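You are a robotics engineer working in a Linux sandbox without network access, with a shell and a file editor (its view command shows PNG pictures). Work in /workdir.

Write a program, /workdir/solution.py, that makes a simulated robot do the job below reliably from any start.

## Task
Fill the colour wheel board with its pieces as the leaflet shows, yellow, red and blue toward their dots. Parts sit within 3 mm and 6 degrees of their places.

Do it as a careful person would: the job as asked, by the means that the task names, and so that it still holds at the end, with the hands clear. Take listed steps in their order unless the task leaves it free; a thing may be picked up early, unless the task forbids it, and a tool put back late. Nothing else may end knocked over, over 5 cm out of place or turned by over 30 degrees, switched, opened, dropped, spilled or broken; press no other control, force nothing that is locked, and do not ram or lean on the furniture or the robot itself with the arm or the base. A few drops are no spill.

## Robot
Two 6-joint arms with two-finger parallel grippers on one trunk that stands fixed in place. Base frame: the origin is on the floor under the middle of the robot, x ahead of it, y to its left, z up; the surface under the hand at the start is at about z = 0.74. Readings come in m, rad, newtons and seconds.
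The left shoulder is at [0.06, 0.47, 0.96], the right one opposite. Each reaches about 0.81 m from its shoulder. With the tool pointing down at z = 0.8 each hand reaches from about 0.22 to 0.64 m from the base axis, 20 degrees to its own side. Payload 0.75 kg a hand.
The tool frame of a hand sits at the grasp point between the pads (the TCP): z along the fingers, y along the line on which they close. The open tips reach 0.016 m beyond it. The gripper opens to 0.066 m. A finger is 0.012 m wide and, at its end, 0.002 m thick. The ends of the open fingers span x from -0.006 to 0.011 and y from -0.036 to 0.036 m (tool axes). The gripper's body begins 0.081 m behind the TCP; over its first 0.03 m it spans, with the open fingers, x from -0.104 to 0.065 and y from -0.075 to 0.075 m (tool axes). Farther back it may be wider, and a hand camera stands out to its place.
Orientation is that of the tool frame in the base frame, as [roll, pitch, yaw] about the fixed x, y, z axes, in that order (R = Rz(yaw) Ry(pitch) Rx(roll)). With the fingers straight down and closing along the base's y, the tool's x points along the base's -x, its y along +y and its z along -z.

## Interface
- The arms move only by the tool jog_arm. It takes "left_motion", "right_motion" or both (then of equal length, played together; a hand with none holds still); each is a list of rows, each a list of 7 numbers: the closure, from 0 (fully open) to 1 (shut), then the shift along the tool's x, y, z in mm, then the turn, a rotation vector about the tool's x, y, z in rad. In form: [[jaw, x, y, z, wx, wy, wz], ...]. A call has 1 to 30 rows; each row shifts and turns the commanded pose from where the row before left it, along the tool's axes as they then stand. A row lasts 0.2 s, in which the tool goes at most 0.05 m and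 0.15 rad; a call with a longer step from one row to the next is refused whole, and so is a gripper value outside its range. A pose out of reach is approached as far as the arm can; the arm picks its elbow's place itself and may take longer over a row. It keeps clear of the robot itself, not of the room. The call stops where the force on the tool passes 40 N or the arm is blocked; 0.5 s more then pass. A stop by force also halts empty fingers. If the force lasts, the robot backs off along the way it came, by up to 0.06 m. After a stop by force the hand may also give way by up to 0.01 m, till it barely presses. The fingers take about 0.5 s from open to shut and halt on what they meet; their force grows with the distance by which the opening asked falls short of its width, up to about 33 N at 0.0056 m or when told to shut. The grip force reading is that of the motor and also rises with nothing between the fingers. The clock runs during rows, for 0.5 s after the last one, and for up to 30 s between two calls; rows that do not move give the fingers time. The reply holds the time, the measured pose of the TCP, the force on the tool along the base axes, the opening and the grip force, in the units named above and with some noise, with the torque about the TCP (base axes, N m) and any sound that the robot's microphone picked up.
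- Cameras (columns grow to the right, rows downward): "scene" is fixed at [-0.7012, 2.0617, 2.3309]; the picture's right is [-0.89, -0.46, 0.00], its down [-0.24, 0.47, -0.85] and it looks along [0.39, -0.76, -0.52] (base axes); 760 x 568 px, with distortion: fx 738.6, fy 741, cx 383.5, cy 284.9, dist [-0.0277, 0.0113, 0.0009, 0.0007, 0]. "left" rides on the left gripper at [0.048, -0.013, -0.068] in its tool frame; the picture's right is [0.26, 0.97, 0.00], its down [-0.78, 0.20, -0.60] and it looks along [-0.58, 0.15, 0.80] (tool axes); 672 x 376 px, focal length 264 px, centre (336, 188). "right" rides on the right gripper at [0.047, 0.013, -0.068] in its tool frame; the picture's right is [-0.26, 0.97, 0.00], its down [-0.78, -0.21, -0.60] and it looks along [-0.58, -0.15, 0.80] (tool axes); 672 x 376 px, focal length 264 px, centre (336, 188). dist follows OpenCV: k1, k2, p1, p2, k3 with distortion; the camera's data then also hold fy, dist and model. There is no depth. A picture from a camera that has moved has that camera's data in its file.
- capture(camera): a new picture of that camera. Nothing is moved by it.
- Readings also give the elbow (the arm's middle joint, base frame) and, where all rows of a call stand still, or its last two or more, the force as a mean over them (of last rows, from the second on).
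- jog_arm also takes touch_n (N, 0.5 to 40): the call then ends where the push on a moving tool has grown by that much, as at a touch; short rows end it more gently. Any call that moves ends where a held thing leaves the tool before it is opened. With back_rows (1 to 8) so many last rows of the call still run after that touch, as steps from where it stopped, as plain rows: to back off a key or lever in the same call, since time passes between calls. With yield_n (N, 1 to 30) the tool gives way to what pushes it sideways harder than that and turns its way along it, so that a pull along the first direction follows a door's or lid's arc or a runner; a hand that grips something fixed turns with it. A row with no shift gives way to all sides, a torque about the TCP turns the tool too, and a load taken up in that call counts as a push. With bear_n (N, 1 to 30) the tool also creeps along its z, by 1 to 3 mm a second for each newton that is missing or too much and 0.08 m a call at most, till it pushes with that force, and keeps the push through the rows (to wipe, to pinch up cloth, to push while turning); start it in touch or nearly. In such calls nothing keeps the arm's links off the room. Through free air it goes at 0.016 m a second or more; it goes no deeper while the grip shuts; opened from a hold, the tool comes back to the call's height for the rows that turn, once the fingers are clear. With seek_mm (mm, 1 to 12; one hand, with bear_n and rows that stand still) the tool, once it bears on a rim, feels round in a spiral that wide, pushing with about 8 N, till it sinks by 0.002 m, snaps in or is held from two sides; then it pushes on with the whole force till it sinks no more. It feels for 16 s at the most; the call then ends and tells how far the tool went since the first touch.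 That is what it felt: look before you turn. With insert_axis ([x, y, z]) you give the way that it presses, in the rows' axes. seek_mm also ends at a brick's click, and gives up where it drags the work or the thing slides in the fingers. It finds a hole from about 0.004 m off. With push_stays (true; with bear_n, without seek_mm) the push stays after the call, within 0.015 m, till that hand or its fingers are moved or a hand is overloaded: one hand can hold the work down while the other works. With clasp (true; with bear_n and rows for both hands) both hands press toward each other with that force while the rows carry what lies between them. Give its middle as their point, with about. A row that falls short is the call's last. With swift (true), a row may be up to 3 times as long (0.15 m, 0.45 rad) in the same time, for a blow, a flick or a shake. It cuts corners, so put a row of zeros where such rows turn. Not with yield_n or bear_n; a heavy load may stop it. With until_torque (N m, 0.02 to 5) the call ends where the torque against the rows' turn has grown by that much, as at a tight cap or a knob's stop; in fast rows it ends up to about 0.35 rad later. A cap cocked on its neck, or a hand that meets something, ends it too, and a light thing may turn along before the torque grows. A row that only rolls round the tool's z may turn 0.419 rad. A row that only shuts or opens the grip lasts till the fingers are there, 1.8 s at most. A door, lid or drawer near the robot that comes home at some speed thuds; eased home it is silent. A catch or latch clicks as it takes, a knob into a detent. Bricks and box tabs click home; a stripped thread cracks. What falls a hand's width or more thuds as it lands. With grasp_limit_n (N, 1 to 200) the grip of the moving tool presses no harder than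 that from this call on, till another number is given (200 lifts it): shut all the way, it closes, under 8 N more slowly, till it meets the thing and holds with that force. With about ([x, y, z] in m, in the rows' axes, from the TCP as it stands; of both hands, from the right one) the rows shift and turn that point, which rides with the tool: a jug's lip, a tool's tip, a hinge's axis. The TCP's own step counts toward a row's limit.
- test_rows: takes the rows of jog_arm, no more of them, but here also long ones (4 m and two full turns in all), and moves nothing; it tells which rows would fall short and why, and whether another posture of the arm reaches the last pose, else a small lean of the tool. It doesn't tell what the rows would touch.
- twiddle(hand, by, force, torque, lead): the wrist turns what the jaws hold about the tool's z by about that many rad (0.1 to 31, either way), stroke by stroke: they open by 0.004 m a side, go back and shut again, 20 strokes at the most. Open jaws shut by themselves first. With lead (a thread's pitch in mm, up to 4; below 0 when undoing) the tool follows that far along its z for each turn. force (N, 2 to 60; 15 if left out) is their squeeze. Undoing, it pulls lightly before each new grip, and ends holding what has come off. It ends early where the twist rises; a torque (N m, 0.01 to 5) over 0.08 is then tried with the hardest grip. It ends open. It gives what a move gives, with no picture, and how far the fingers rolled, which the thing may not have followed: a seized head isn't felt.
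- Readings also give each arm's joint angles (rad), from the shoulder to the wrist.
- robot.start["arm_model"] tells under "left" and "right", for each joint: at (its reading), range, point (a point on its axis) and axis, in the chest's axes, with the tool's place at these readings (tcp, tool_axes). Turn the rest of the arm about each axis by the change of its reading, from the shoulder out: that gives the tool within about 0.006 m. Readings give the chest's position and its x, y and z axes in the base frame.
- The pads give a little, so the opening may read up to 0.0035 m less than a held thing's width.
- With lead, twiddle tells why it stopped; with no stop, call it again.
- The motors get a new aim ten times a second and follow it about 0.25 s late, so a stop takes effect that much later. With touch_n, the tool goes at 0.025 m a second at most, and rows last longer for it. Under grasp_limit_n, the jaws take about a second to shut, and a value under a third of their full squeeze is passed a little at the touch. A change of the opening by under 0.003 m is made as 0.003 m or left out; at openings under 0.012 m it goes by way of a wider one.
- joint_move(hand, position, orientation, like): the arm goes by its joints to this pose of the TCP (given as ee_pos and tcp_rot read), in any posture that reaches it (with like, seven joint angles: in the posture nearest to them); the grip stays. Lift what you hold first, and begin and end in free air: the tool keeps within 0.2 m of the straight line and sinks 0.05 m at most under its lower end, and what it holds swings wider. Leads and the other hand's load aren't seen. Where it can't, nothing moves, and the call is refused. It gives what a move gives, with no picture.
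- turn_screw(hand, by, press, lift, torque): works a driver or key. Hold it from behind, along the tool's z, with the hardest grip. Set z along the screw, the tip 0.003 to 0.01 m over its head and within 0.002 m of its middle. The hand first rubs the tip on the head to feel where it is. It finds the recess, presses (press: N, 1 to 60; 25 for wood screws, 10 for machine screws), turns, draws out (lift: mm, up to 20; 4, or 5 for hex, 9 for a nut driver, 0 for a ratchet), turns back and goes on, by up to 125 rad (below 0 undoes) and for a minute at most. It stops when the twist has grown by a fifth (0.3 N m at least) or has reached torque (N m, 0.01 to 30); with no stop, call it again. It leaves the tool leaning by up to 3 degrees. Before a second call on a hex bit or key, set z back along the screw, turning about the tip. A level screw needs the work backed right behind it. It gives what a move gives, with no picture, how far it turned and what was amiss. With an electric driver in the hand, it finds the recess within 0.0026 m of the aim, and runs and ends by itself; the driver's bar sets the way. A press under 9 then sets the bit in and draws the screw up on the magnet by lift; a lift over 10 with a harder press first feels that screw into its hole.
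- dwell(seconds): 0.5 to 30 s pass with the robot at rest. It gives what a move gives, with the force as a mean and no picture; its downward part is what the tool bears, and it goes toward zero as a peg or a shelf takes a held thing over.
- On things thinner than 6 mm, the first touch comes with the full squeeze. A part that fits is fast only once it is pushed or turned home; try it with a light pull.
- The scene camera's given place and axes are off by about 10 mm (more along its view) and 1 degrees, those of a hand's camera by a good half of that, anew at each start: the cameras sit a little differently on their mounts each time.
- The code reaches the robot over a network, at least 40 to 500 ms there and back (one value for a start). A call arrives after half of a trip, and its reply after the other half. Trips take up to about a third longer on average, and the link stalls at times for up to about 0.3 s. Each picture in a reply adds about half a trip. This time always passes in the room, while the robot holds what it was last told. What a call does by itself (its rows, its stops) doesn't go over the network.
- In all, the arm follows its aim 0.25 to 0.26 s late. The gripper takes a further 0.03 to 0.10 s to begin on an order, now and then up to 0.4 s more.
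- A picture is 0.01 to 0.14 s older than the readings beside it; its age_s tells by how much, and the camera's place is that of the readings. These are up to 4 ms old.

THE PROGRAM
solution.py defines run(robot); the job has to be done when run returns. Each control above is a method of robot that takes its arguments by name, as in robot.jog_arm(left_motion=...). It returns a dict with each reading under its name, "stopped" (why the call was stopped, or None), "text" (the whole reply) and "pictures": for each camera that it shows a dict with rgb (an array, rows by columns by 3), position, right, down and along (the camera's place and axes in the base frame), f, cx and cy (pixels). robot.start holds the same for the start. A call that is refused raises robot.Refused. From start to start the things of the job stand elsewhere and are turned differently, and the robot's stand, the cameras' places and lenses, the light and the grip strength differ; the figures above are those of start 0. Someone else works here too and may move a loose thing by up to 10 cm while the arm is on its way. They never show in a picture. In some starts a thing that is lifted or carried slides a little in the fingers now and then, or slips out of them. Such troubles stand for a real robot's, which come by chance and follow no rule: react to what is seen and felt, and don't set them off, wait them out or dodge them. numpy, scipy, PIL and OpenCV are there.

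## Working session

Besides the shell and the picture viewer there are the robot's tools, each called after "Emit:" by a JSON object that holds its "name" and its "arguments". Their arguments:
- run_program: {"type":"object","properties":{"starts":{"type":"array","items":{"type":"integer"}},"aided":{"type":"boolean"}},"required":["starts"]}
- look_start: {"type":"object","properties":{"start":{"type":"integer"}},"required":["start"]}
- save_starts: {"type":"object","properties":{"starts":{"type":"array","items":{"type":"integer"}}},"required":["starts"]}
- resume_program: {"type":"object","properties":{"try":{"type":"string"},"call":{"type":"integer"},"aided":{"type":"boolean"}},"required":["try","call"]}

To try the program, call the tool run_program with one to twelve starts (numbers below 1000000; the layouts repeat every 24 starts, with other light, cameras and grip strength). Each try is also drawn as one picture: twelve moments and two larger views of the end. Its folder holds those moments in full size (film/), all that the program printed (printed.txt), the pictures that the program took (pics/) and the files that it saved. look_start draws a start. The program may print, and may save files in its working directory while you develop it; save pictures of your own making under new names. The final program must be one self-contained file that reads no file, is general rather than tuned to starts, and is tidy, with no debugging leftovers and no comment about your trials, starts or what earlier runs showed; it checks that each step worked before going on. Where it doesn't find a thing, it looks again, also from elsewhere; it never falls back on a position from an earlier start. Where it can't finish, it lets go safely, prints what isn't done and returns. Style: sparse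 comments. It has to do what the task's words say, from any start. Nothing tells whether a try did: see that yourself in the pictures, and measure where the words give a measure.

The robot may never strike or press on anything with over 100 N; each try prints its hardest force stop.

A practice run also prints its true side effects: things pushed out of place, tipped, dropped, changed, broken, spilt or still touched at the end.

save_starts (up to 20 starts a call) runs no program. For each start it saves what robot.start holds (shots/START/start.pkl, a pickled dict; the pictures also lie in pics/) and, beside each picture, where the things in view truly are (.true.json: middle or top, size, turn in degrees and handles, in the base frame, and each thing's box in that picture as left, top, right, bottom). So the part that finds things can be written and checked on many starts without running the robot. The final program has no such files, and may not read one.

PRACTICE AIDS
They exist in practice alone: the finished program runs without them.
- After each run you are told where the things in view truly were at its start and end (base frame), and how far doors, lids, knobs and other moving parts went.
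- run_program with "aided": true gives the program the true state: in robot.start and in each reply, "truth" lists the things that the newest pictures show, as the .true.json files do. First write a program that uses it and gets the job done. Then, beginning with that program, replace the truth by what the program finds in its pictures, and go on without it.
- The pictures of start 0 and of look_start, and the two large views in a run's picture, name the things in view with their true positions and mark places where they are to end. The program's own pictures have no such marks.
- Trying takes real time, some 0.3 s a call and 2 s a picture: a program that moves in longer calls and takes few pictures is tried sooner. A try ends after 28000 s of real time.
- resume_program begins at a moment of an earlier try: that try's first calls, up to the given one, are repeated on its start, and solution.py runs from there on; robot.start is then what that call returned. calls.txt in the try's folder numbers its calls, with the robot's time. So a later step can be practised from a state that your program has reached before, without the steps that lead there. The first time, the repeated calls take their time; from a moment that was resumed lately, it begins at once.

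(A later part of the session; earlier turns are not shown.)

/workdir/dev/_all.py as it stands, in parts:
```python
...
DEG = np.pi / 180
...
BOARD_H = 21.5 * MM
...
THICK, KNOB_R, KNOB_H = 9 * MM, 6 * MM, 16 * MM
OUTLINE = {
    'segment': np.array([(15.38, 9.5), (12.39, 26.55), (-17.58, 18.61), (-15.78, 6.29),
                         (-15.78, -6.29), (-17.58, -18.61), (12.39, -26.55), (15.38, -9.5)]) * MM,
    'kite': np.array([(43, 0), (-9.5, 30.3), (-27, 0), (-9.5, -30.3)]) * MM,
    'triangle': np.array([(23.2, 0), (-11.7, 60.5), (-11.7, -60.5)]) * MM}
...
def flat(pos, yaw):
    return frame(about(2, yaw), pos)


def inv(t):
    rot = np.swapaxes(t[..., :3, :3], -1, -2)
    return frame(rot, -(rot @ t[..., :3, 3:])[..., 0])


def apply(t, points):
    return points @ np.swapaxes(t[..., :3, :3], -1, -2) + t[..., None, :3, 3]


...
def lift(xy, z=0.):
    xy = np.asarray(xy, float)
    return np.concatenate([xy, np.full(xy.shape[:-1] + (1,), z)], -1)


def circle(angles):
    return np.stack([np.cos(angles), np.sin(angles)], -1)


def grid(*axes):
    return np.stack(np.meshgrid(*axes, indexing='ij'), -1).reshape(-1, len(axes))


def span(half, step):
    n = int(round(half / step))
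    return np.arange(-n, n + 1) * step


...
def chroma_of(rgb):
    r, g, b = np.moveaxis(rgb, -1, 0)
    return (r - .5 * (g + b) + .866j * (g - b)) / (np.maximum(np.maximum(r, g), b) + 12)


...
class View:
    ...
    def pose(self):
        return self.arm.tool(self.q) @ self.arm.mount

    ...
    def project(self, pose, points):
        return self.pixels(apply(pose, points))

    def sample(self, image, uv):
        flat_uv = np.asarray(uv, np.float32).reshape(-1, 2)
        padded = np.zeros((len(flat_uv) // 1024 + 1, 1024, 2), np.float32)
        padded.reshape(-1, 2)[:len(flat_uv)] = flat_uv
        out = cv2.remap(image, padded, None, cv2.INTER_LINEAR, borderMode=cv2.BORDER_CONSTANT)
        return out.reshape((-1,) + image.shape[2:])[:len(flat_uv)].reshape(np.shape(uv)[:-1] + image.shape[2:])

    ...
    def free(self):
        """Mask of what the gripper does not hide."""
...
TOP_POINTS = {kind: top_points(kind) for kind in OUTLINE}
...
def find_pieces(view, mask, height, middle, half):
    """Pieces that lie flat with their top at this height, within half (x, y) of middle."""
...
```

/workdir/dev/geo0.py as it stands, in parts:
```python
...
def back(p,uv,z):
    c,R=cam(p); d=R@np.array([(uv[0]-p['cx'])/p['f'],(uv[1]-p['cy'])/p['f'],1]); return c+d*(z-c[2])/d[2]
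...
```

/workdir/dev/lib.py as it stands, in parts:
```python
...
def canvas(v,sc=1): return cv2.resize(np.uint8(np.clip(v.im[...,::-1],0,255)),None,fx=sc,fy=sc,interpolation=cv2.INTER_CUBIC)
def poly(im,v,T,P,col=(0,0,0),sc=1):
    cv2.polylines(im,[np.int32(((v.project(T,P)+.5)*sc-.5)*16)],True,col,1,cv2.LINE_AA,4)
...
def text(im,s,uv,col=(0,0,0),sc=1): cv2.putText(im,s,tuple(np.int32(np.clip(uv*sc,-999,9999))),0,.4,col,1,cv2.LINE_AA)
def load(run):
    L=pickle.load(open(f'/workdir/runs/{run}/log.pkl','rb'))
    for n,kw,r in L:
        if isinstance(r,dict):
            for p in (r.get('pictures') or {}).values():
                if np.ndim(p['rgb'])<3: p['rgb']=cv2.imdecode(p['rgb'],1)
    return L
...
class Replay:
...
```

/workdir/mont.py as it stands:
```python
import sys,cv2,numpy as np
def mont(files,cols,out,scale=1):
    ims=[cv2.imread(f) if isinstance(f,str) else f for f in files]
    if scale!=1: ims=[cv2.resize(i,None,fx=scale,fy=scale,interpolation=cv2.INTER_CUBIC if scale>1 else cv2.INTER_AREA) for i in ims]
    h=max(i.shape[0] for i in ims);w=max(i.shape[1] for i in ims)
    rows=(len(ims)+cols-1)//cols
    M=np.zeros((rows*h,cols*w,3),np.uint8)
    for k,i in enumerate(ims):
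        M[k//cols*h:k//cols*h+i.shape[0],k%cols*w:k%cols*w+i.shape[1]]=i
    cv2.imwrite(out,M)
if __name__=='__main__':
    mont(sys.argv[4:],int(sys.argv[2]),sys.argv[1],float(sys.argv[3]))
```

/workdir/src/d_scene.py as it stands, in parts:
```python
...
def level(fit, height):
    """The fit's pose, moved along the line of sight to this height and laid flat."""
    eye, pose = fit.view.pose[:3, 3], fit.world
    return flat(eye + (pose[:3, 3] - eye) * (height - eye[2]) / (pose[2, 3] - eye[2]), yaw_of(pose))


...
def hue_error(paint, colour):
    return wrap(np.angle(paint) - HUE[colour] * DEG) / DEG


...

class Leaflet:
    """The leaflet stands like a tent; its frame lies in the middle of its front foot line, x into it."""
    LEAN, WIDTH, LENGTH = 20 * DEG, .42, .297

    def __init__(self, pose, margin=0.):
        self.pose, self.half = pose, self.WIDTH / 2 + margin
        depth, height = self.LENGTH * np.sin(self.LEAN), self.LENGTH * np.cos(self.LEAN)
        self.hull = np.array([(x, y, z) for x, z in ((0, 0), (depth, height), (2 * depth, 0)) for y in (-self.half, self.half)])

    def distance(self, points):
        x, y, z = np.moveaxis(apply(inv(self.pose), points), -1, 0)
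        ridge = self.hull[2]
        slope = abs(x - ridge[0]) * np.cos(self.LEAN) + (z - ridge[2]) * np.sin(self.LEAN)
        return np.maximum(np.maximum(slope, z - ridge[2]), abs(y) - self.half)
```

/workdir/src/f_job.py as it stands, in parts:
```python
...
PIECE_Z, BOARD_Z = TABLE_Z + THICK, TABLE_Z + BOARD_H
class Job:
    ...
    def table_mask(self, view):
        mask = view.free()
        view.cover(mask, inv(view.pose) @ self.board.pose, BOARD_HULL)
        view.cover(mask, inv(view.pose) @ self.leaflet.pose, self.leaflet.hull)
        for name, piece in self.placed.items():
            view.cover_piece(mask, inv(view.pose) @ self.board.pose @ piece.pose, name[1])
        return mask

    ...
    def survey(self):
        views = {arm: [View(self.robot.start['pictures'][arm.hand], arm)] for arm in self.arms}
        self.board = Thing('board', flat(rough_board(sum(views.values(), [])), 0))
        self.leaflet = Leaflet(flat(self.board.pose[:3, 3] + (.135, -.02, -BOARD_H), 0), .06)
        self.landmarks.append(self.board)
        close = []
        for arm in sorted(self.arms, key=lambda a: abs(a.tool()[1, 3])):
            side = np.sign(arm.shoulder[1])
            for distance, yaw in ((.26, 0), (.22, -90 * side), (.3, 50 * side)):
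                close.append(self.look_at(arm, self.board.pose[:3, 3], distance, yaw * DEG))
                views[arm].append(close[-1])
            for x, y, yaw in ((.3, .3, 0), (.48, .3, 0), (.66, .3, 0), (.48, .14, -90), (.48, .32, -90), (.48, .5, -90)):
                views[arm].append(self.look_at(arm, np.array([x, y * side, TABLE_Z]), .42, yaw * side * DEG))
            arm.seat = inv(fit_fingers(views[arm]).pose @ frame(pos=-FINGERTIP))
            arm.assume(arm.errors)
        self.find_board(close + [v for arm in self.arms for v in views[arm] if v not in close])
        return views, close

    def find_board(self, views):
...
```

View /workdir/v/a.png

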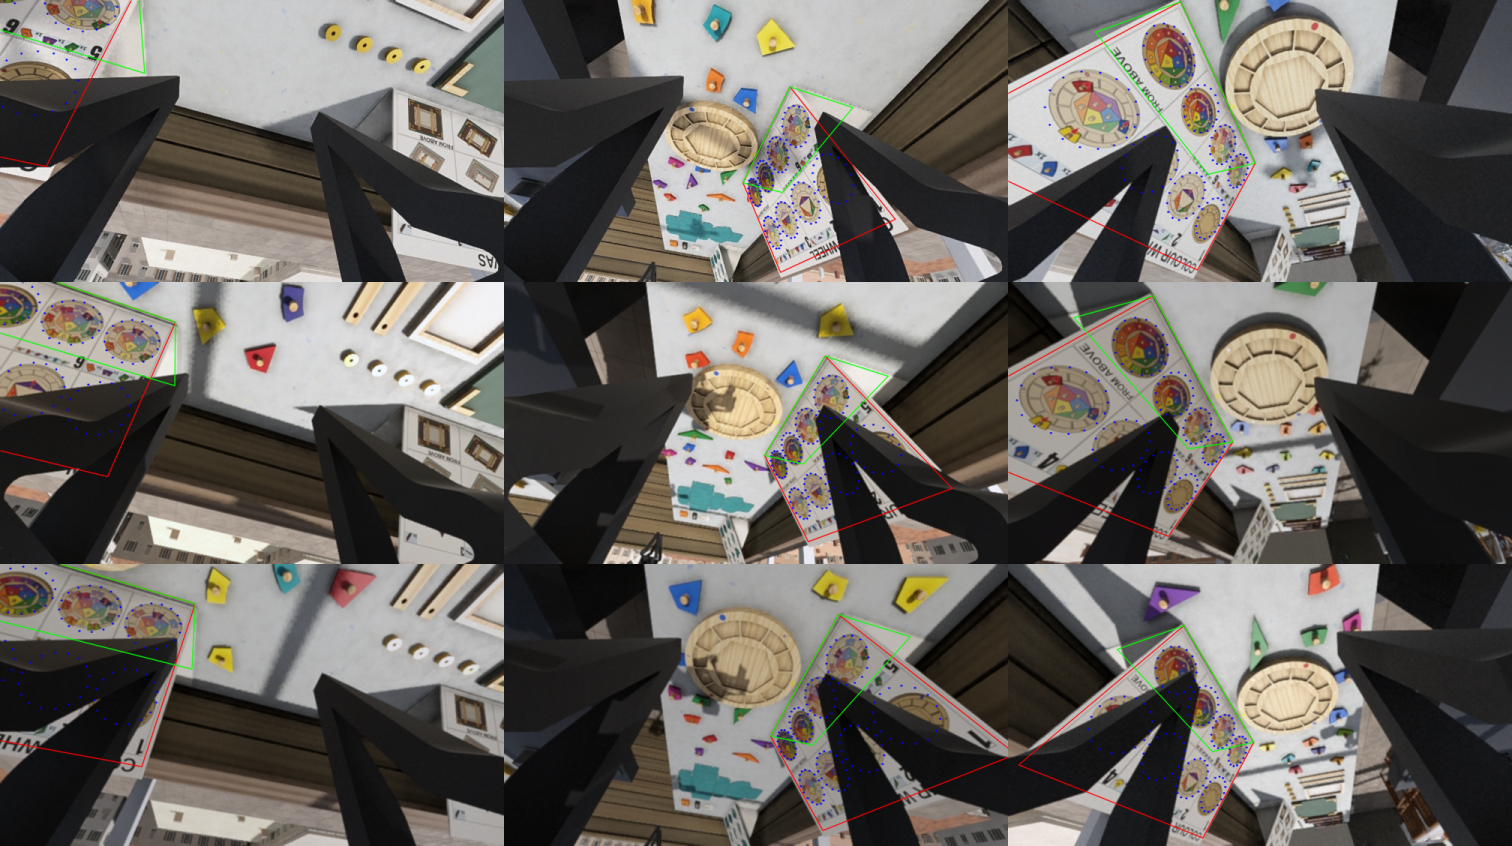

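```bash
cd /workdir && python3 - <<'E'
s=open('src/d_scene.py').read()
s=s[:s.index("class Leaflet:")]+'''class Leaflet:
    """The leaflet leans back over its base; its frame lies in the middle of its foot line, x toward the back."""
    LEAN, WIDTH, LENGTH = 30 * DEG, .42, .305
    RISE, FACE = np.array([np.sin(LEAN), 0, np.cos(LEAN)]), np.array([-np.cos(LEAN), 0, np.sin(LEAN)])

    def __init__(self, pose, margin=0.):
        self.pose, self.half, self.top = pose, self.WIDTH / 2 + margin, self.LENGTH * self.RISE
        self.hull = np.array([(x, y, z) for x, z in ((0, 0), self.top[::2], (self.top[0], 0)) for y in (-self.half, self.half)])

    def distance(self, points):
        points = apply(inv(self.pose), points)
        return np.max([points @ self.FACE, points[..., 2] - self.top[2], abs(points[..., 1]) - self.half], 0)

    def found_in(self, views):
        """The leaflet placed by its eight printed wheels, searched near this guess."""
        moves = grid(span(.025, .005), span(.1, .004), span(4 * DEG, 2 * DEG))
        poses = self.pose @ flat(lift(moves[:, :2]), moves[:, 2])
        wheels = grid((np.arange(4) - 1.5) * .1011, [.065, .194])[:, None]
        rings = [(wheels + r * circle(np.arange(12) * 30 * DEG)).reshape(-1, 2) @ [(0, 1, 0), self.RISE] for r in (.039, .049)]
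        score, count = 0, 100
        for view in views:
            if inv(inv(view.pose) @ self.pose)[:3, 3] @ self.FACE > .12:
                colour = cv2.GaussianBlur(np.float32(np.clip(abs(chroma_of(view.im)) / .2, 0, 1)), (0, 0), 1.2)
                inner, outer = (view.project(inv(view.pose) @ poses, ring) for ring in rings)
                known = view.sample(view.free(), inner)
                score += (known * (view.sample(colour, inner) - view.sample(colour, outer))).sum(1)
                count += known.sum(1)
        return Leaflet(poses[np.argmax(score / count)]) if np.max(score / count) > .15 else self
'''
open('src/d_scene.py','w').write(s)
s=open('src/f_job.py').read()
s=s.replace("        return views, close\n","""        self.leaflet = Leaflet(flat(self.board.pose[:3, 3] + (.14, -.015, -BOARD_H), 0), .06).found_in(sum(views.values(), []))
        return views, close
""")
s=s.replace("(.135, -.02, -BOARD_H), 0), .06)","(.115, -.015, -BOARD_H), 0), .07)")
open('src/f_job.py','w').write(s)
E
cat > dev/t10.py <<'E'
from lib import *
OUT=[]
for run in sys.argv[1:]:
    t=time.time();f=Replay(run);j=Job(f);V,c=j.survey();t1=time.time()
    P=np.array([t['centre'][:2] for t in f.truth.values()]);N=list(f.truth)
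    for a in V:
        for k,v in enumerate(V[a]):
            for s in find_pieces(v,j.table_mask(v),PIECE_Z,(.5,0),(.35,.7)):
                p=level(s.fit,PIECE_Z);d=norm(P-p[:2,3],axis=1);nm=N[d.argmin()] if d.min()<.03 else '?'
                uv=v.project(s.fit.pose,lift(grid(*[span(.002,.002)]*2),KNOB_H));kn=np.mean(chroma_of(v.sample(v.im,uv)))
                burnt=v.sample(v.burnt,v.project(s.fit.pose,TOP_POINTS[s.kind])).mean()
                OUT.append((run,a.hand,k,nm,s.kind,s.score,s.paint,kn,burnt,p[:2,3],(p[:2,3]-P[d.argmin()]),s.distance,v.sample(v.free(),uv).mean()))
    print(run,round(t1-t),round(time.time()-t1),(j.leaflet.pose-j.board.pose)[:2,3]*1000,j.leaflet.half,flush=True)
pickle.dump(OUT,open(f'dev/t10_{sys.argv[1]}.pkl','wb'))
E
export OMP_NUM_THREADS=1; python3 dev/t10.py 011_start{0,3,5} & python3 dev/t10.py 011_start{12,17,22}; wait
cat > dev/t11.py <<'E'
from lib import *
O=sum((pickle.load(open(f,'rb')) for f in glob.glob('dev/t10_*.pkl')),[])
f=lambda c:f'{np.angle(c)/DEG:.0f}/{abs(c):.2f}'
print('false',[(o[0][9:],o[4][0],round(float(o[5]),2),f(o[6]),f(o[7]),np.round(o[9],2).tolist()) for o in O if o[3]=='?' and not(o[4]=='triangle' and abs(hue_error(o[6],'green'))<20 or abs(hue_error(o[6],'violet'))<20)])
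T=[o for o in O if o[3]!='?' and o[5]>.5 and o[12]>.9]
print('knob hue',np.percentile([np.angle(o[7])/DEG for o in T],[1,3,10,50,90,97,99]),'sat',np.percentile([abs(o[7]) for o in T],[1,3,10,50,90,97,99]),'diff',np.percentile([abs(o[7]-o[6]) for o in T],[1,3,10,50]))
for run in sorted({o[0] for o in O}):
    n={}
    for o in O:
        if o[0]==run and o[3]!='?': n.setdefault(o[3],[]).append(o)
    print(run,[len([o for o in v if o[5]>.5 and o[3].endswith(o[4])]) for v in n.values()],'wrong',[(o[3],o[4],round(float(o[5]),2)) for v in n.values() for o in v if not o[3].endswith(o[4])])
    print('   ',{k[0]:' '.join(f'{np.angle(o[6])/DEG:.0f}'+('*' if o[8]>.5 else '') for o in v) for k,v in n.items() if k in('yellow segment','amber segment','orange segment','vermilion segment','red segment')})
E
python3 dev/t11.py
```

```text
011_start0 12 34 [135.  17.] 0.21
011_start12 12 34 [140.   5.] 0.21
011_start17 11 28 [140.   1.] 0.21
011_start3 12 35 [150.   1.] 0.21
011_start22 11 29 [135.   1.] 0.21
011_start5 10 32 [145. -43.] 0.21
false [('0', 't', 0.4, '42/0.21', '33/0.02', [0.39, 0.4]), ('0', 't', 0.39, '44/0.18', '29/0.02', [0.34, 0.4]), ('0', 't', 0.38, '42/0.23', '27/0.01', [0.42, 0.45]), ('0', 't', 0.46, '37/0.25', '40/0.21', [0.34, 0.45]), ('0', 't', 0.42, '38/0.28', '36/0.30', [0.43, 0.45]), ('0', 't', 0.41, '37/0.30', '37/0.26', [0.35, 0.4]), ('0', 's', 0.36, '41/0.20', '142/0.09', [0.35, 0.71]), ('0', 't', 0.33, '38/0.27', '36/0.31', [0.43, 0.4]), ('0', 't', 0.44, '39/0.21', '40/0.19', [0.35, 0.45]), ('0', 't', 0.41, '37/0.27', '37/0.17', [0.43, 0.46]), ('0', 't', 0.38, '37/0.27', '37/0.30', [0.38, 0.4]), ('0', 't', 0.32, '37/0.26', '37/0.30', [0.44, 0.4]), ('0', 'k', 0.36, '24/0.26', '40/0.09', [0.62, 0.71]), ('0', 't', 0.72, '35/0.27', '35/0.25', [0.23, -0.37]),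 ('0', 't', 0.6, '35/0.28', '37/0.28', [0.23, -0.4]), ('0', 'k', 0.71, '36/0.29', '36/0.26', [0.22, -0.29]), ('0', 't', 0.52, '38/0.27', '37/0.29', [0.44, 0.4]), ('0', 't', 0.42, '36/0.32', '44/0.18', [0.42, 0.4]), ('0', 't', 0.4, '37/0.32', '38/0.29', [0.43, 0.45]), ('0', 't', 0.31, '46/0.20', '41/0.26', [0.33, 0.46]), ('0', 't', 0.34, '-176/0.47', '-176/0.46', [0.36, -0.72]), ('0', 's', 0.7, '41/0.19', '118/0.08', [0.54, 0.7]), ('0', 's', 0.67, '40/0.17', '149/0.09', [0.35, 0.7]), ('0', 'k', 0.46, '36/0.19', '38/0.22', [0.81, -0.32]), ('0', 's', 0.75, '38/0.22', '120/0.08', [0.35, 0.69]), ('0', 's', 0.41, '29/0.20', '0/0.00', [0.8, 0.56]), ('3', 't', 0.52, '36/0.29', '38/0.26', [0.46, 0.5]), ('3', 't', 0.48, '37/0.29', '37/0.29', [0.4, 0.45]), ('3', 't', 0.37, '37/0.30', '37/0.23', [0.49, 0.51]), ('3', 's', 0.35, '37/0.27', '36/0.21', [0.52, 0.51]), ('3', 's', 0.3, '38/0.26', '37/0.27', [0.52, 0.45]), ('3', 't', 0.56, '36/0.25', '37/0.29', [0.87, 0.17]), ('3', 't', 0.46, '39/0.22', '41/0.20', [0.47, 0.5]), ('3', 't', 0.45, '36/0.28', '37/0.26', [0.4, 0.45]), ('3', 't', 0.33, '40/0.23', '37/0.29', [0.49, 0.45]), ('3', 'k', 0.62, '35/0.32', '35/0.31', [0.28, -0.51]), ('3', 't', 0.6, '36/0.30', '36/0.30', [0.29, -0.29]), ('3', 't', 0.48, '36/0.28', '36/0.28', [0.29, -0.25]), ('3', 's', 0.64, '34/0.30', '37/0.36', [0.29, -0.19]), ('3', 't', 0.45, '38/0.34', '37/0.35', [0.49, 0.51]), ('3', 't', 0.42, '40/0.30', '39/0.32', [0.39, 0.51]), ('3', 't', 0.42, '37/0.35', '36/0.36', [0.4, 0.45]), ('3', 't', 0.4, '37/0.34', '39/0.29', [0.49, 0.45]), ('3', 's', 0.36, '-179/0.46', '0/0.00', [0.5, -0.64]), ('3', 't', 0.4, '47/0.34', '43/0.21', [0.6, 0.58]), ('3', 's', 0.34, '41/0.20', '45/0.27', [0.6, 0.51]), ('3', 't', 0.3, '42/0.33', '40/0.17', [0.6, 0.64]), ('3', 't', 0.42, '45/0.35',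 '43/0.20', [0.6, 0.58]), ('3', 't', 0.33, '42/0.28', '42/0.23', [0.6, 0.64]), ('3', 's', 0.32, '45/0.25', '44/0.25', [0.6, 0.51]), ('3', 's', 0.35, '121/0.23', '89/0.01', [0.43, -0.22]), ('5', 't', 0.58, '34/0.17', '28/0.01', [0.4, 0.55]), ('5', 't', 0.58, '35/0.17', '30/0.01', [0.47, 0.6]), ('5', 't', 0.53, '36/0.16', '22/0.01', [0.46, 0.55]), ('5', 's', 0.44, '128/0.53', '38/0.32', [0.52, -0.11]), ('5', 't', 0.57, '36/0.29', '37/0.26', [0.28, -0.46]), ('5', 's', 0.52, '-177/0.45', '-178/0.45', [0.43, -0.52]), ('5', 's', 0.51, '-177/0.44', '-178/0.46', [0.49, -0.53]), ('5', 't', 0.5, '36/0.28', '35/0.29', [0.28, -0.48]), ('5', 't', 0.38, '36/0.29', '35/0.30', [0.28, -0.39]), ('5', 't', 0.44, '37/0.27', '31/0.04', [0.49, 0.55]), ('5', 's', 0.52, '128/0.52', '39/0.35', [0.52, -0.11]), ('5', 't', 0.5, '35/0.18', '36/0.10', [0.47, 0.6]), ('5', 't', 0.49, '34/0.20', '38/0.13', [0.39, 0.55]), ('5', 't', 0.48, '36/0.16', '38/0.08', [0.4, 0.6]), ('5', 't', 0.44, '35/0.18', '35/0.10', [0.49, 0.6]), ('5', 't', 0.39, '35/0.20', '31/0.04', [0.48, 0.55]), ('5', 't', 0.31, '35/0.17', '33/0.05', [0.5, 0.6]), ('5', 't', 0.47, '36/0.32', '35/0.36', [0.39, 0.55]), ('5', 't', 0.41, '37/0.30', '36/0.32', [0.49, 0.55]), ('5', 't', 0.4, '37/0.31', '36/0.34', [0.47, 0.55]), ('5', 'k', 0.45, '-177/0.47', '-178/0.45', [0.42, -0.54]), ('5', 'k', 0.52, '37/0.20', '41/0.24', [0.87, 0.35]), ('5', 's', 0.53, '-178/0.47', '-178/0.47', [0.54, -0.62]), ('5', 'k', 0.49, '-178/0.46', '-177/0.46', [0.48, -0.54]), ('5', 't', 0.41, '-178/0.48', '-178/0.46', [0.45, -0.53]), ('5', 't', 0.41, '-173/0.49', '-178/0.45', [0.34, -0.68]), ('5', 'k', 0.4, '-172/0.48', '-176/0.49', [0.35, -0.66]), ('5', 't', 0.57, '36/0.27', '38/0.27', [0.28, -0.7]), ('5', 't', 0.41, '30/0.18', '43/0.21', [0.85, -0.23]), ('5', 't',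 0.32, '40/0.27', '40/0.15', [0.6, 0.74]), ('5', 't', 0.69, '34/0.17', '35/0.19', [0.39, 0.55]), ('5', 'k', 0.45, '-178/0.47', '-178/0.46', [0.43, -0.54]), ('5', 'k', 0.43, '-178/0.46', '-179/0.47', [0.49, -0.54]), ('5', 'k', 0.37, '-178/0.48', '-178/0.49', [0.65, -0.63]), ('5', 't', 0.33, '-178/0.47', '-178/0.41', [0.55, -0.62]), ('12', 't', 0.38, '26/0.36', '28/0.43', [0.26, 0.62]), ('12', 't', 0.36, '42/0.16', '28/0.01', [0.38, 0.61]), ('12', 't', 0.34, '38/0.23', '32/0.02', [0.38, 0.55]), ('12', 't', 0.43, '33/0.22', '35/0.27', [0.86, 0.43]), ('12', 's', 0.31, '40/0.18', '36/0.30', [0.5, 0.55]), ('12', 't', 0.47, '-178/0.44', '-176/0.46', [0.51, -0.55]), ('12', 't', 0.54, '38/0.29', '38/0.05', [0.48, 0.56]), ('12', 't', 0.53, '37/0.23', '37/0.14', [0.46, 0.61]), ('12', 't', 0.43, '38/0.20', '41/0.11', [0.42, 0.61]), ('12', 't', 0.43, '37/0.20', '32/0.04', [0.39, 0.56]), ('12', 't', 0.38, '38/0.25', '37/0.03', [0.48, 0.56]), ('12', 't', 0.59, '33/0.28', '34/0.28', [0.3, -0.71]), ('12', 't', 0.5, '35/0.28', '36/0.28', [0.3, -0.66]), ('12', 't', 0.43, '37/0.33', '37/0.35', [0.38, 0.56]), ('12', 't', 0.41, '39/0.28', '38/0.32', [0.47, 0.56]), ('12', 'k', 0.36, '38/0.31', '37/0.02', [0.5, 0.63]), ('12', 'k', 0.37, '29/0.39', '30/0.35', [0.28, -0.56]), ('12', 'k', 0.37, '28/0.41', '31/0.09', [0.28, -0.59]), ('12', 's', 0.39, '32/0.27', '33/0.25', [0.87, -0.26]), ('12', 's', 0.34, '123/0.52', '53/0.22', [0.54, -0.08]), ('12', 'k', 0.67, '-179/0.45', '-179/0.45', [0.5, -0.53]), ('12', 's', 0.65, '-179/0.44', '-179/0.34', [0.74, -0.67]), ('12', 'k', 0.56, '-178/0.46', '-178/0.46', [0.66, -0.61]), ('12', 't', 0.84, '31/0.18', '35/0.20', [0.84, 0.68]), ('12', 't', 0.5, '23/0.17', '0/0.00', [0.85, 0.72]), ('12', 'k', 0.4, '-178/0.47', '-179/0.47', [0.67, -0.62]), ('12', 's', 0.31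, '-178/0.46', '-179/0.48', [0.56, -0.61]), ('17', 't', 0.65, '33/0.20', '12/0.02', [0.36, 0.6]), ('17', 't', 0.58, '35/0.19', '26/0.02', [0.42, 0.6]), ('17', 't', 0.35, '34/0.20', '24/0.04', [0.42, 0.65]), ('17', 't', 0.67, '33/0.30', '35/0.28', [0.23, -0.39]), ('17', 't', 0.58, '34/0.30', '36/0.27', [0.23, -0.37]), ('17', 't', 0.49, '36/0.28', '35/0.30', [0.23, -0.48]), ('17', 's', 0.32, '35/0.18', '31/0.26', [0.46, 0.6]), ('17', 't', 0.33, '36/0.16', '34/0.04', [0.33, 0.65]), ('17', 't', 0.56, '35/0.17', '34/0.10', [0.42, 0.6]), ('17', 't', 0.53, '33/0.21', '35/0.10', [0.34, 0.6]), ('17', 't', 0.51, '35/0.18', '34/0.02', [0.34, 0.65]), ('17', 't', 0.38, '34/0.18', '32/0.05', [0.44, 0.65]), ('17', 't', 0.61, '36/0.28', '37/0.26', [0.23, -0.27]), ('17', 's', 0.61, '34/0.29', '34/0.29', [0.23, -0.65]), ('17', 't', 0.59, '34/0.29', '34/0.27', [0.23, -0.7]), ('17', 's', 0.34, '34/0.31', '0/0.00', [0.22, -0.37]), ('17', 't', 0.42, '37/0.17', '33/0.18', [0.8, -0.2]), ('17', 't', 0.39, '37/0.17', '38/0.21', [0.8, -0.23]), ('17', 't', 0.34, '36/0.17', '37/0.20', [0.81, -0.15]), ('17', 's', 0.39, '124/0.18', '143/0.03', [0.47, -0.05]), ('17', 't', 0.31, '39/0.29', '36/0.19', [0.54, 0.67]), ('17', 's', 0.59, '124/0.18', '72/0.06', [0.47, -0.05]), ('17', 's', 0.56, '124/0.18', '46/0.19', [0.47, -0.06]), ('22', 't', 0.31, '43/0.21', '32/0.01', [0.29, 0.55]), ('22', 'k', 0.48, '-174/0.47', '-175/0.46', [0.34, -0.52]), ('22', 't', 0.34, '-175/0.47', '-174/0.08', [0.37, -0.52]), ('22', 't', 0.47, '40/0.20', '46/0.12', [0.31, 0.55]), ('22', 't', 0.46, '39/0.21', '46/0.11', [0.28, 0.55]), ('22', 't', 0.53, '36/0.18', '34/0.22', [0.75, 0.48]), ('22', 't', 0.49, '35/0.23', '36/0.06', [0.37, 0.61]), ('22', 't', 0.43, '35/0.22', '36/0.14', [0.38, 0.55]), ('22', 't', 0.41, '35/0.25', '37/0.10',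 [0.33, 0.6]), ('22', 't', 0.39, '35/0.24', '37/0.16', [0.33, 0.55]), ('22', 'k', 0.35, '36/0.19', '37/0.24', [0.76, 0.29]), ('22', 't', 0.63, '33/0.27', '33/0.26', [0.19, -0.72]), ('22', 't', 0.51, '33/0.26', '34/0.28', [0.19, -0.66]), ('22', 's', 0.6, '33/0.28', '32/0.29', [0.19, -0.66]), ('22', 't', 0.56, '35/0.27', '33/0.28', [0.19, -0.59]), ('22', 'k', 0.52, '38/0.22', '0/0.00', [0.41, 0.62]), ('22', 't', 0.43, '35/0.31', '36/0.29', [0.38, 0.55]), ('22', 't', 0.42, '35/0.33', '35/0.34', [0.29, 0.55]), ('22', 't', 0.61, '36/0.17', '30/0.19', [0.76, -0.33]), ('22', 't', 0.51, '34/0.17', '34/0.20', [0.76, -0.25]), ('22', 't', 0.45, '36/0.20', '36/0.22', [0.37, 0.55]), ('22', 't', 0.42, '35/0.22', '36/0.20', [0.3, 0.55]), ('22', 't', 0.4, '35/0.18', '26/0.05', [0.38, 0.61]), ('22', 't', 0.37, '36/0.16', '25/0.02', [0.28, 0.61]), ('22', 'k', 0.56, '33/0.25', '36/0.27', [0.18, -0.72]), ('22', 't', 0.65, '35/0.20', '35/0.23', [0.39, 0.55]), ('22', 't', 0.64, '35/0.21', '35/0.24', [0.3, 0.55]), ('22', 't', 0.57, '34/0.19', '22/0.07', [0.38, 0.61]), ('22', 'k', 0.36, '-177/0.48', '-177/0.49', [0.57, -0.63])]
knob hue [ 4.22 22.32 30.1  35.33 40.33 46.63 60.49] sat [0.04 0.07 0.12 0.26 0.33 0.36 0.37] diff [0.15 0.18 0.24 0.42]
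011_start0 [11, 12, 3, 7, 12, 3, 9, 5, 12, 12, 7, 10, 9, 8, 9, 6, 6, 4] wrong [('blue kite', 'segment', 0.74), ('green triangle', 'segment', 0.45), ('red kite', 'segment', 0.57), ('orange triangle', 'segment', 0.57), ('orange triangle', 'kite', 0.44)]
    {'o': '22* 24 19* 25 25 24 18 19 18 18 18', 'y': '60* 55 55 53', 'a': '36* 36* 42 41 35', 'r': '-3 -2 -3 -2 -2 -3 -3 -3', 'v': '6 6 8 10* 9 9'}
011_start12 [4, 5, 9, 9, 4, 9, 8, 7, 5, 12, 12, 4, 10, 6, 9, 6, 7] wrong [('red kite', 'segment', 0.48), ('yellow kite', 'segment', 0.44), ('yellow kite', 'segment', 0.36), ('yellow kite', 'segment', 0.35), ('violet triangle', 'segment', 0.45)]
    {'o': '26 24 23 27 26 27 26 21* 17 18', 'y': '56 55 55 55 55 56 55 66', 'a': '43 44 42 43 44', 'v': '10 10 11 11* 9* 8*', 'r': '-2 -2 -2 -6 -3 -2 -2*'}
011_start17 [5, 10, 6, 8, 11, 9, 8, 6, 9, 10, 3, 7, 9, 8, 12, 7, 7] wrong [('blue kite', 'segment', 0.57), ('yellow kite', 'segment', 0.53), ('red kite', 'segment', 0.49), ('red kite', 'segment', 0.39), ('red kite', 'segment', 0.74), ('red kite', 'segment', 0.83), ('red kite', 'segment', 0.81), ('violet triangle', 'segment', 0.34)]
    {'o': '16 17 17 17 14 12', 'y': '52 53 53 53 54 54 51 50', 'a': '38 40 41 41 35 36', 'r': '-5 -3 -3 -2 -2 -2 -3 -2 -2', 'v': '9 9 9 4 10 7 9'}
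011_start22 [9, 6, 11, 5, 4, 12, 9, 10, 6, 9, 9, 7, 11, 7, 3, 7, 5] wrong [('red kite', 'segment', 0.51)]
    {'o': '20 18 18 22 22* 20 21 21 20', 'r': '-4 -5 -5 -3 -3 -4 -3 -4 -5 -3 -3 -3', 'y': '58 57* 54 58* 56* 60* 57* 55 53 54', 'a': '45* 40 38* 40 38 39', 'v': '7 6 7 9 9'}
011_start3 [10, 13, 13, 13, 11, 8, 6, 10, 5, 7, 11, 7, 6, 6, 7, 8, 5] wrong [('blue kite', 'segment', 0.57), ('blue kite', 'segment', 0.7), ('blue kite', 'segment', 0.65), ('yellow kite', 'segment', 0.53), ('yellow kite', 'segment', 0.76), ('red kite', 'segment', 0.52)]
    {'r': '-2 -2 -2 0 0 0 -1 -2 -2 -1 -1 -0 -0', 'o': '24 17* 21* 25* 26 22 21 21 21 21 21 21 20 19', 'v': '10 10 11 11 5 5 9 9 8 9 8', 'a': '40* 39* 44 41* 34 40 40 40 40', 'y': '52* 56* 56* 56* 54 54'}
011_start5 [11, 7, 11, 11, 8, 8, 6, 9, 9, 9, 8, 9, 9, 10, 13, 7, 10] wrong [('yellow kite', 'segment', 0.7), ('blue kite', 'segment', 0.47)]
    {'y': '54 53 54 54 54 54 54 54 54 54 54', 'a': '35 36 36 36 40 34 34', 'o': '23 21 21 24 25 25 25 21 21 21 20', 'v': '9 9 8 8 10 10 9 8 7', 'r': '-3 -2 -2 -3 -3 -2 -2 -2 -2'}
```

```bash
cd /workdir && cat > dev/t10.py <<'E'
from lib import *
OUT=[];ims=[]
for run in sys.argv[1:]:
    f=Replay(run);j=Job(f);V,c=j.survey()
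    P=np.array([t['centre'][:2] for t in f.truth.values()]);N=list(f.truth)
    for a in V:
        for k,v in enumerate(V[a]):
            m=j.table_mask(v)
            for s in find_pieces(v,m,PIECE_Z,(.5,0),(.35,.7)):
                p=level(s.fit,PIECE_Z);d=norm(P-p[:2,3],axis=1);nm=N[d.argmin()] if d.min()<.03 else '?'
                if nm=='?': continue
                top=v.sample(v.im,v.project(s.fit.pose,TOP_POINTS[s.kind]));o=OUTLINE[s.kind]
                o=np.vstack([o,(o+np.roll(o,1,0))/2]);rg=np.vstack([o*(1+d/norm(o,axis=1))[:,None] for d in(.012,.02)])
                uv=v.project(s.fit.pose,lift(rg,-THICK));ring=v.sample(v.im,uv)[v.sample(m,uv)>.9]
                kn=v.sample(v.im,v.project(s.fit.pose,lift(grid(*[span(.002,.002)]*2),KNOB_H))).mean(0)
                OUT.append((run,a.hand,nm,s.kind,s.score,s.paint,top,ring,kn,v.arm.white.copy()))
                if not nm.endswith(s.kind) and s.score>.5:
                    im=canvas(v,3);poly(im,v,s.fit.pose,lift(OUTLINE[s.kind]),sc=3);u=np.int32(v.project(s.fit.pose,np.zeros((1,3)))[0]*3);im=cv2.copyMakeBorder(im,100,100,100,100,0)[u[1]:u[1]+200,u[0]:u[0]+200].copy();text(im,f'{s.score:.2f}',np.array([5,15]));ims.append(im)
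pickle.dump((OUT,ims),open(f'dev/t10_{sys.argv[1]}.pkl','wb'))
E
export OMP_NUM_THREADS=1; python3 dev/t10.py 011_start{0,3,5} & python3 dev/t10.py 011_start{12,17,22}; wait
cat > dev/t11.py <<'E'
from lib import *
D=[pickle.load(open(f,'rb')) for f in glob.glob('dev/t10_*.pkl')];O=sum((d[0] for d in D),[]);mont(sum((d[1] for d in D),[]),7,'v/b.png')
O=[o for o in O if o[4]>.5 and o[2].endswith(o[3])]
def local(o):
    r=o[7];r=r[(abs(chroma_of(r))<.25)&(r.max(1)>20)]
    if len(r)<4: return np.ones(3)
    w=np.median(r/r.mean(1)[:,None],0);return w
im=np.full((500,1500,3),255,np.uint8);C=dict(yellow=(0,200,200),amber=(0,120,0),orange=(0,128,255),vermilion=(255,0,0),red=(0,0,200))
for o in O:
    c=o[2].split()[0]
    if c in C:
        t=np.median(o[6],0)
        for k,w in enumerate((np.ones(3),local(o))):
            h=np.angle(chroma_of(t/w))/DEG;cv2.circle(im,(int(k*750+100+h*9),int(500-t.max()*1.8)),2,C[c],-1)
cv2.imwrite('v/a.png',im);mont(['v/a.png','v/b.png'],1,'v/a.png')
E
python3 dev/t11.py
```

```text
(no output)
```

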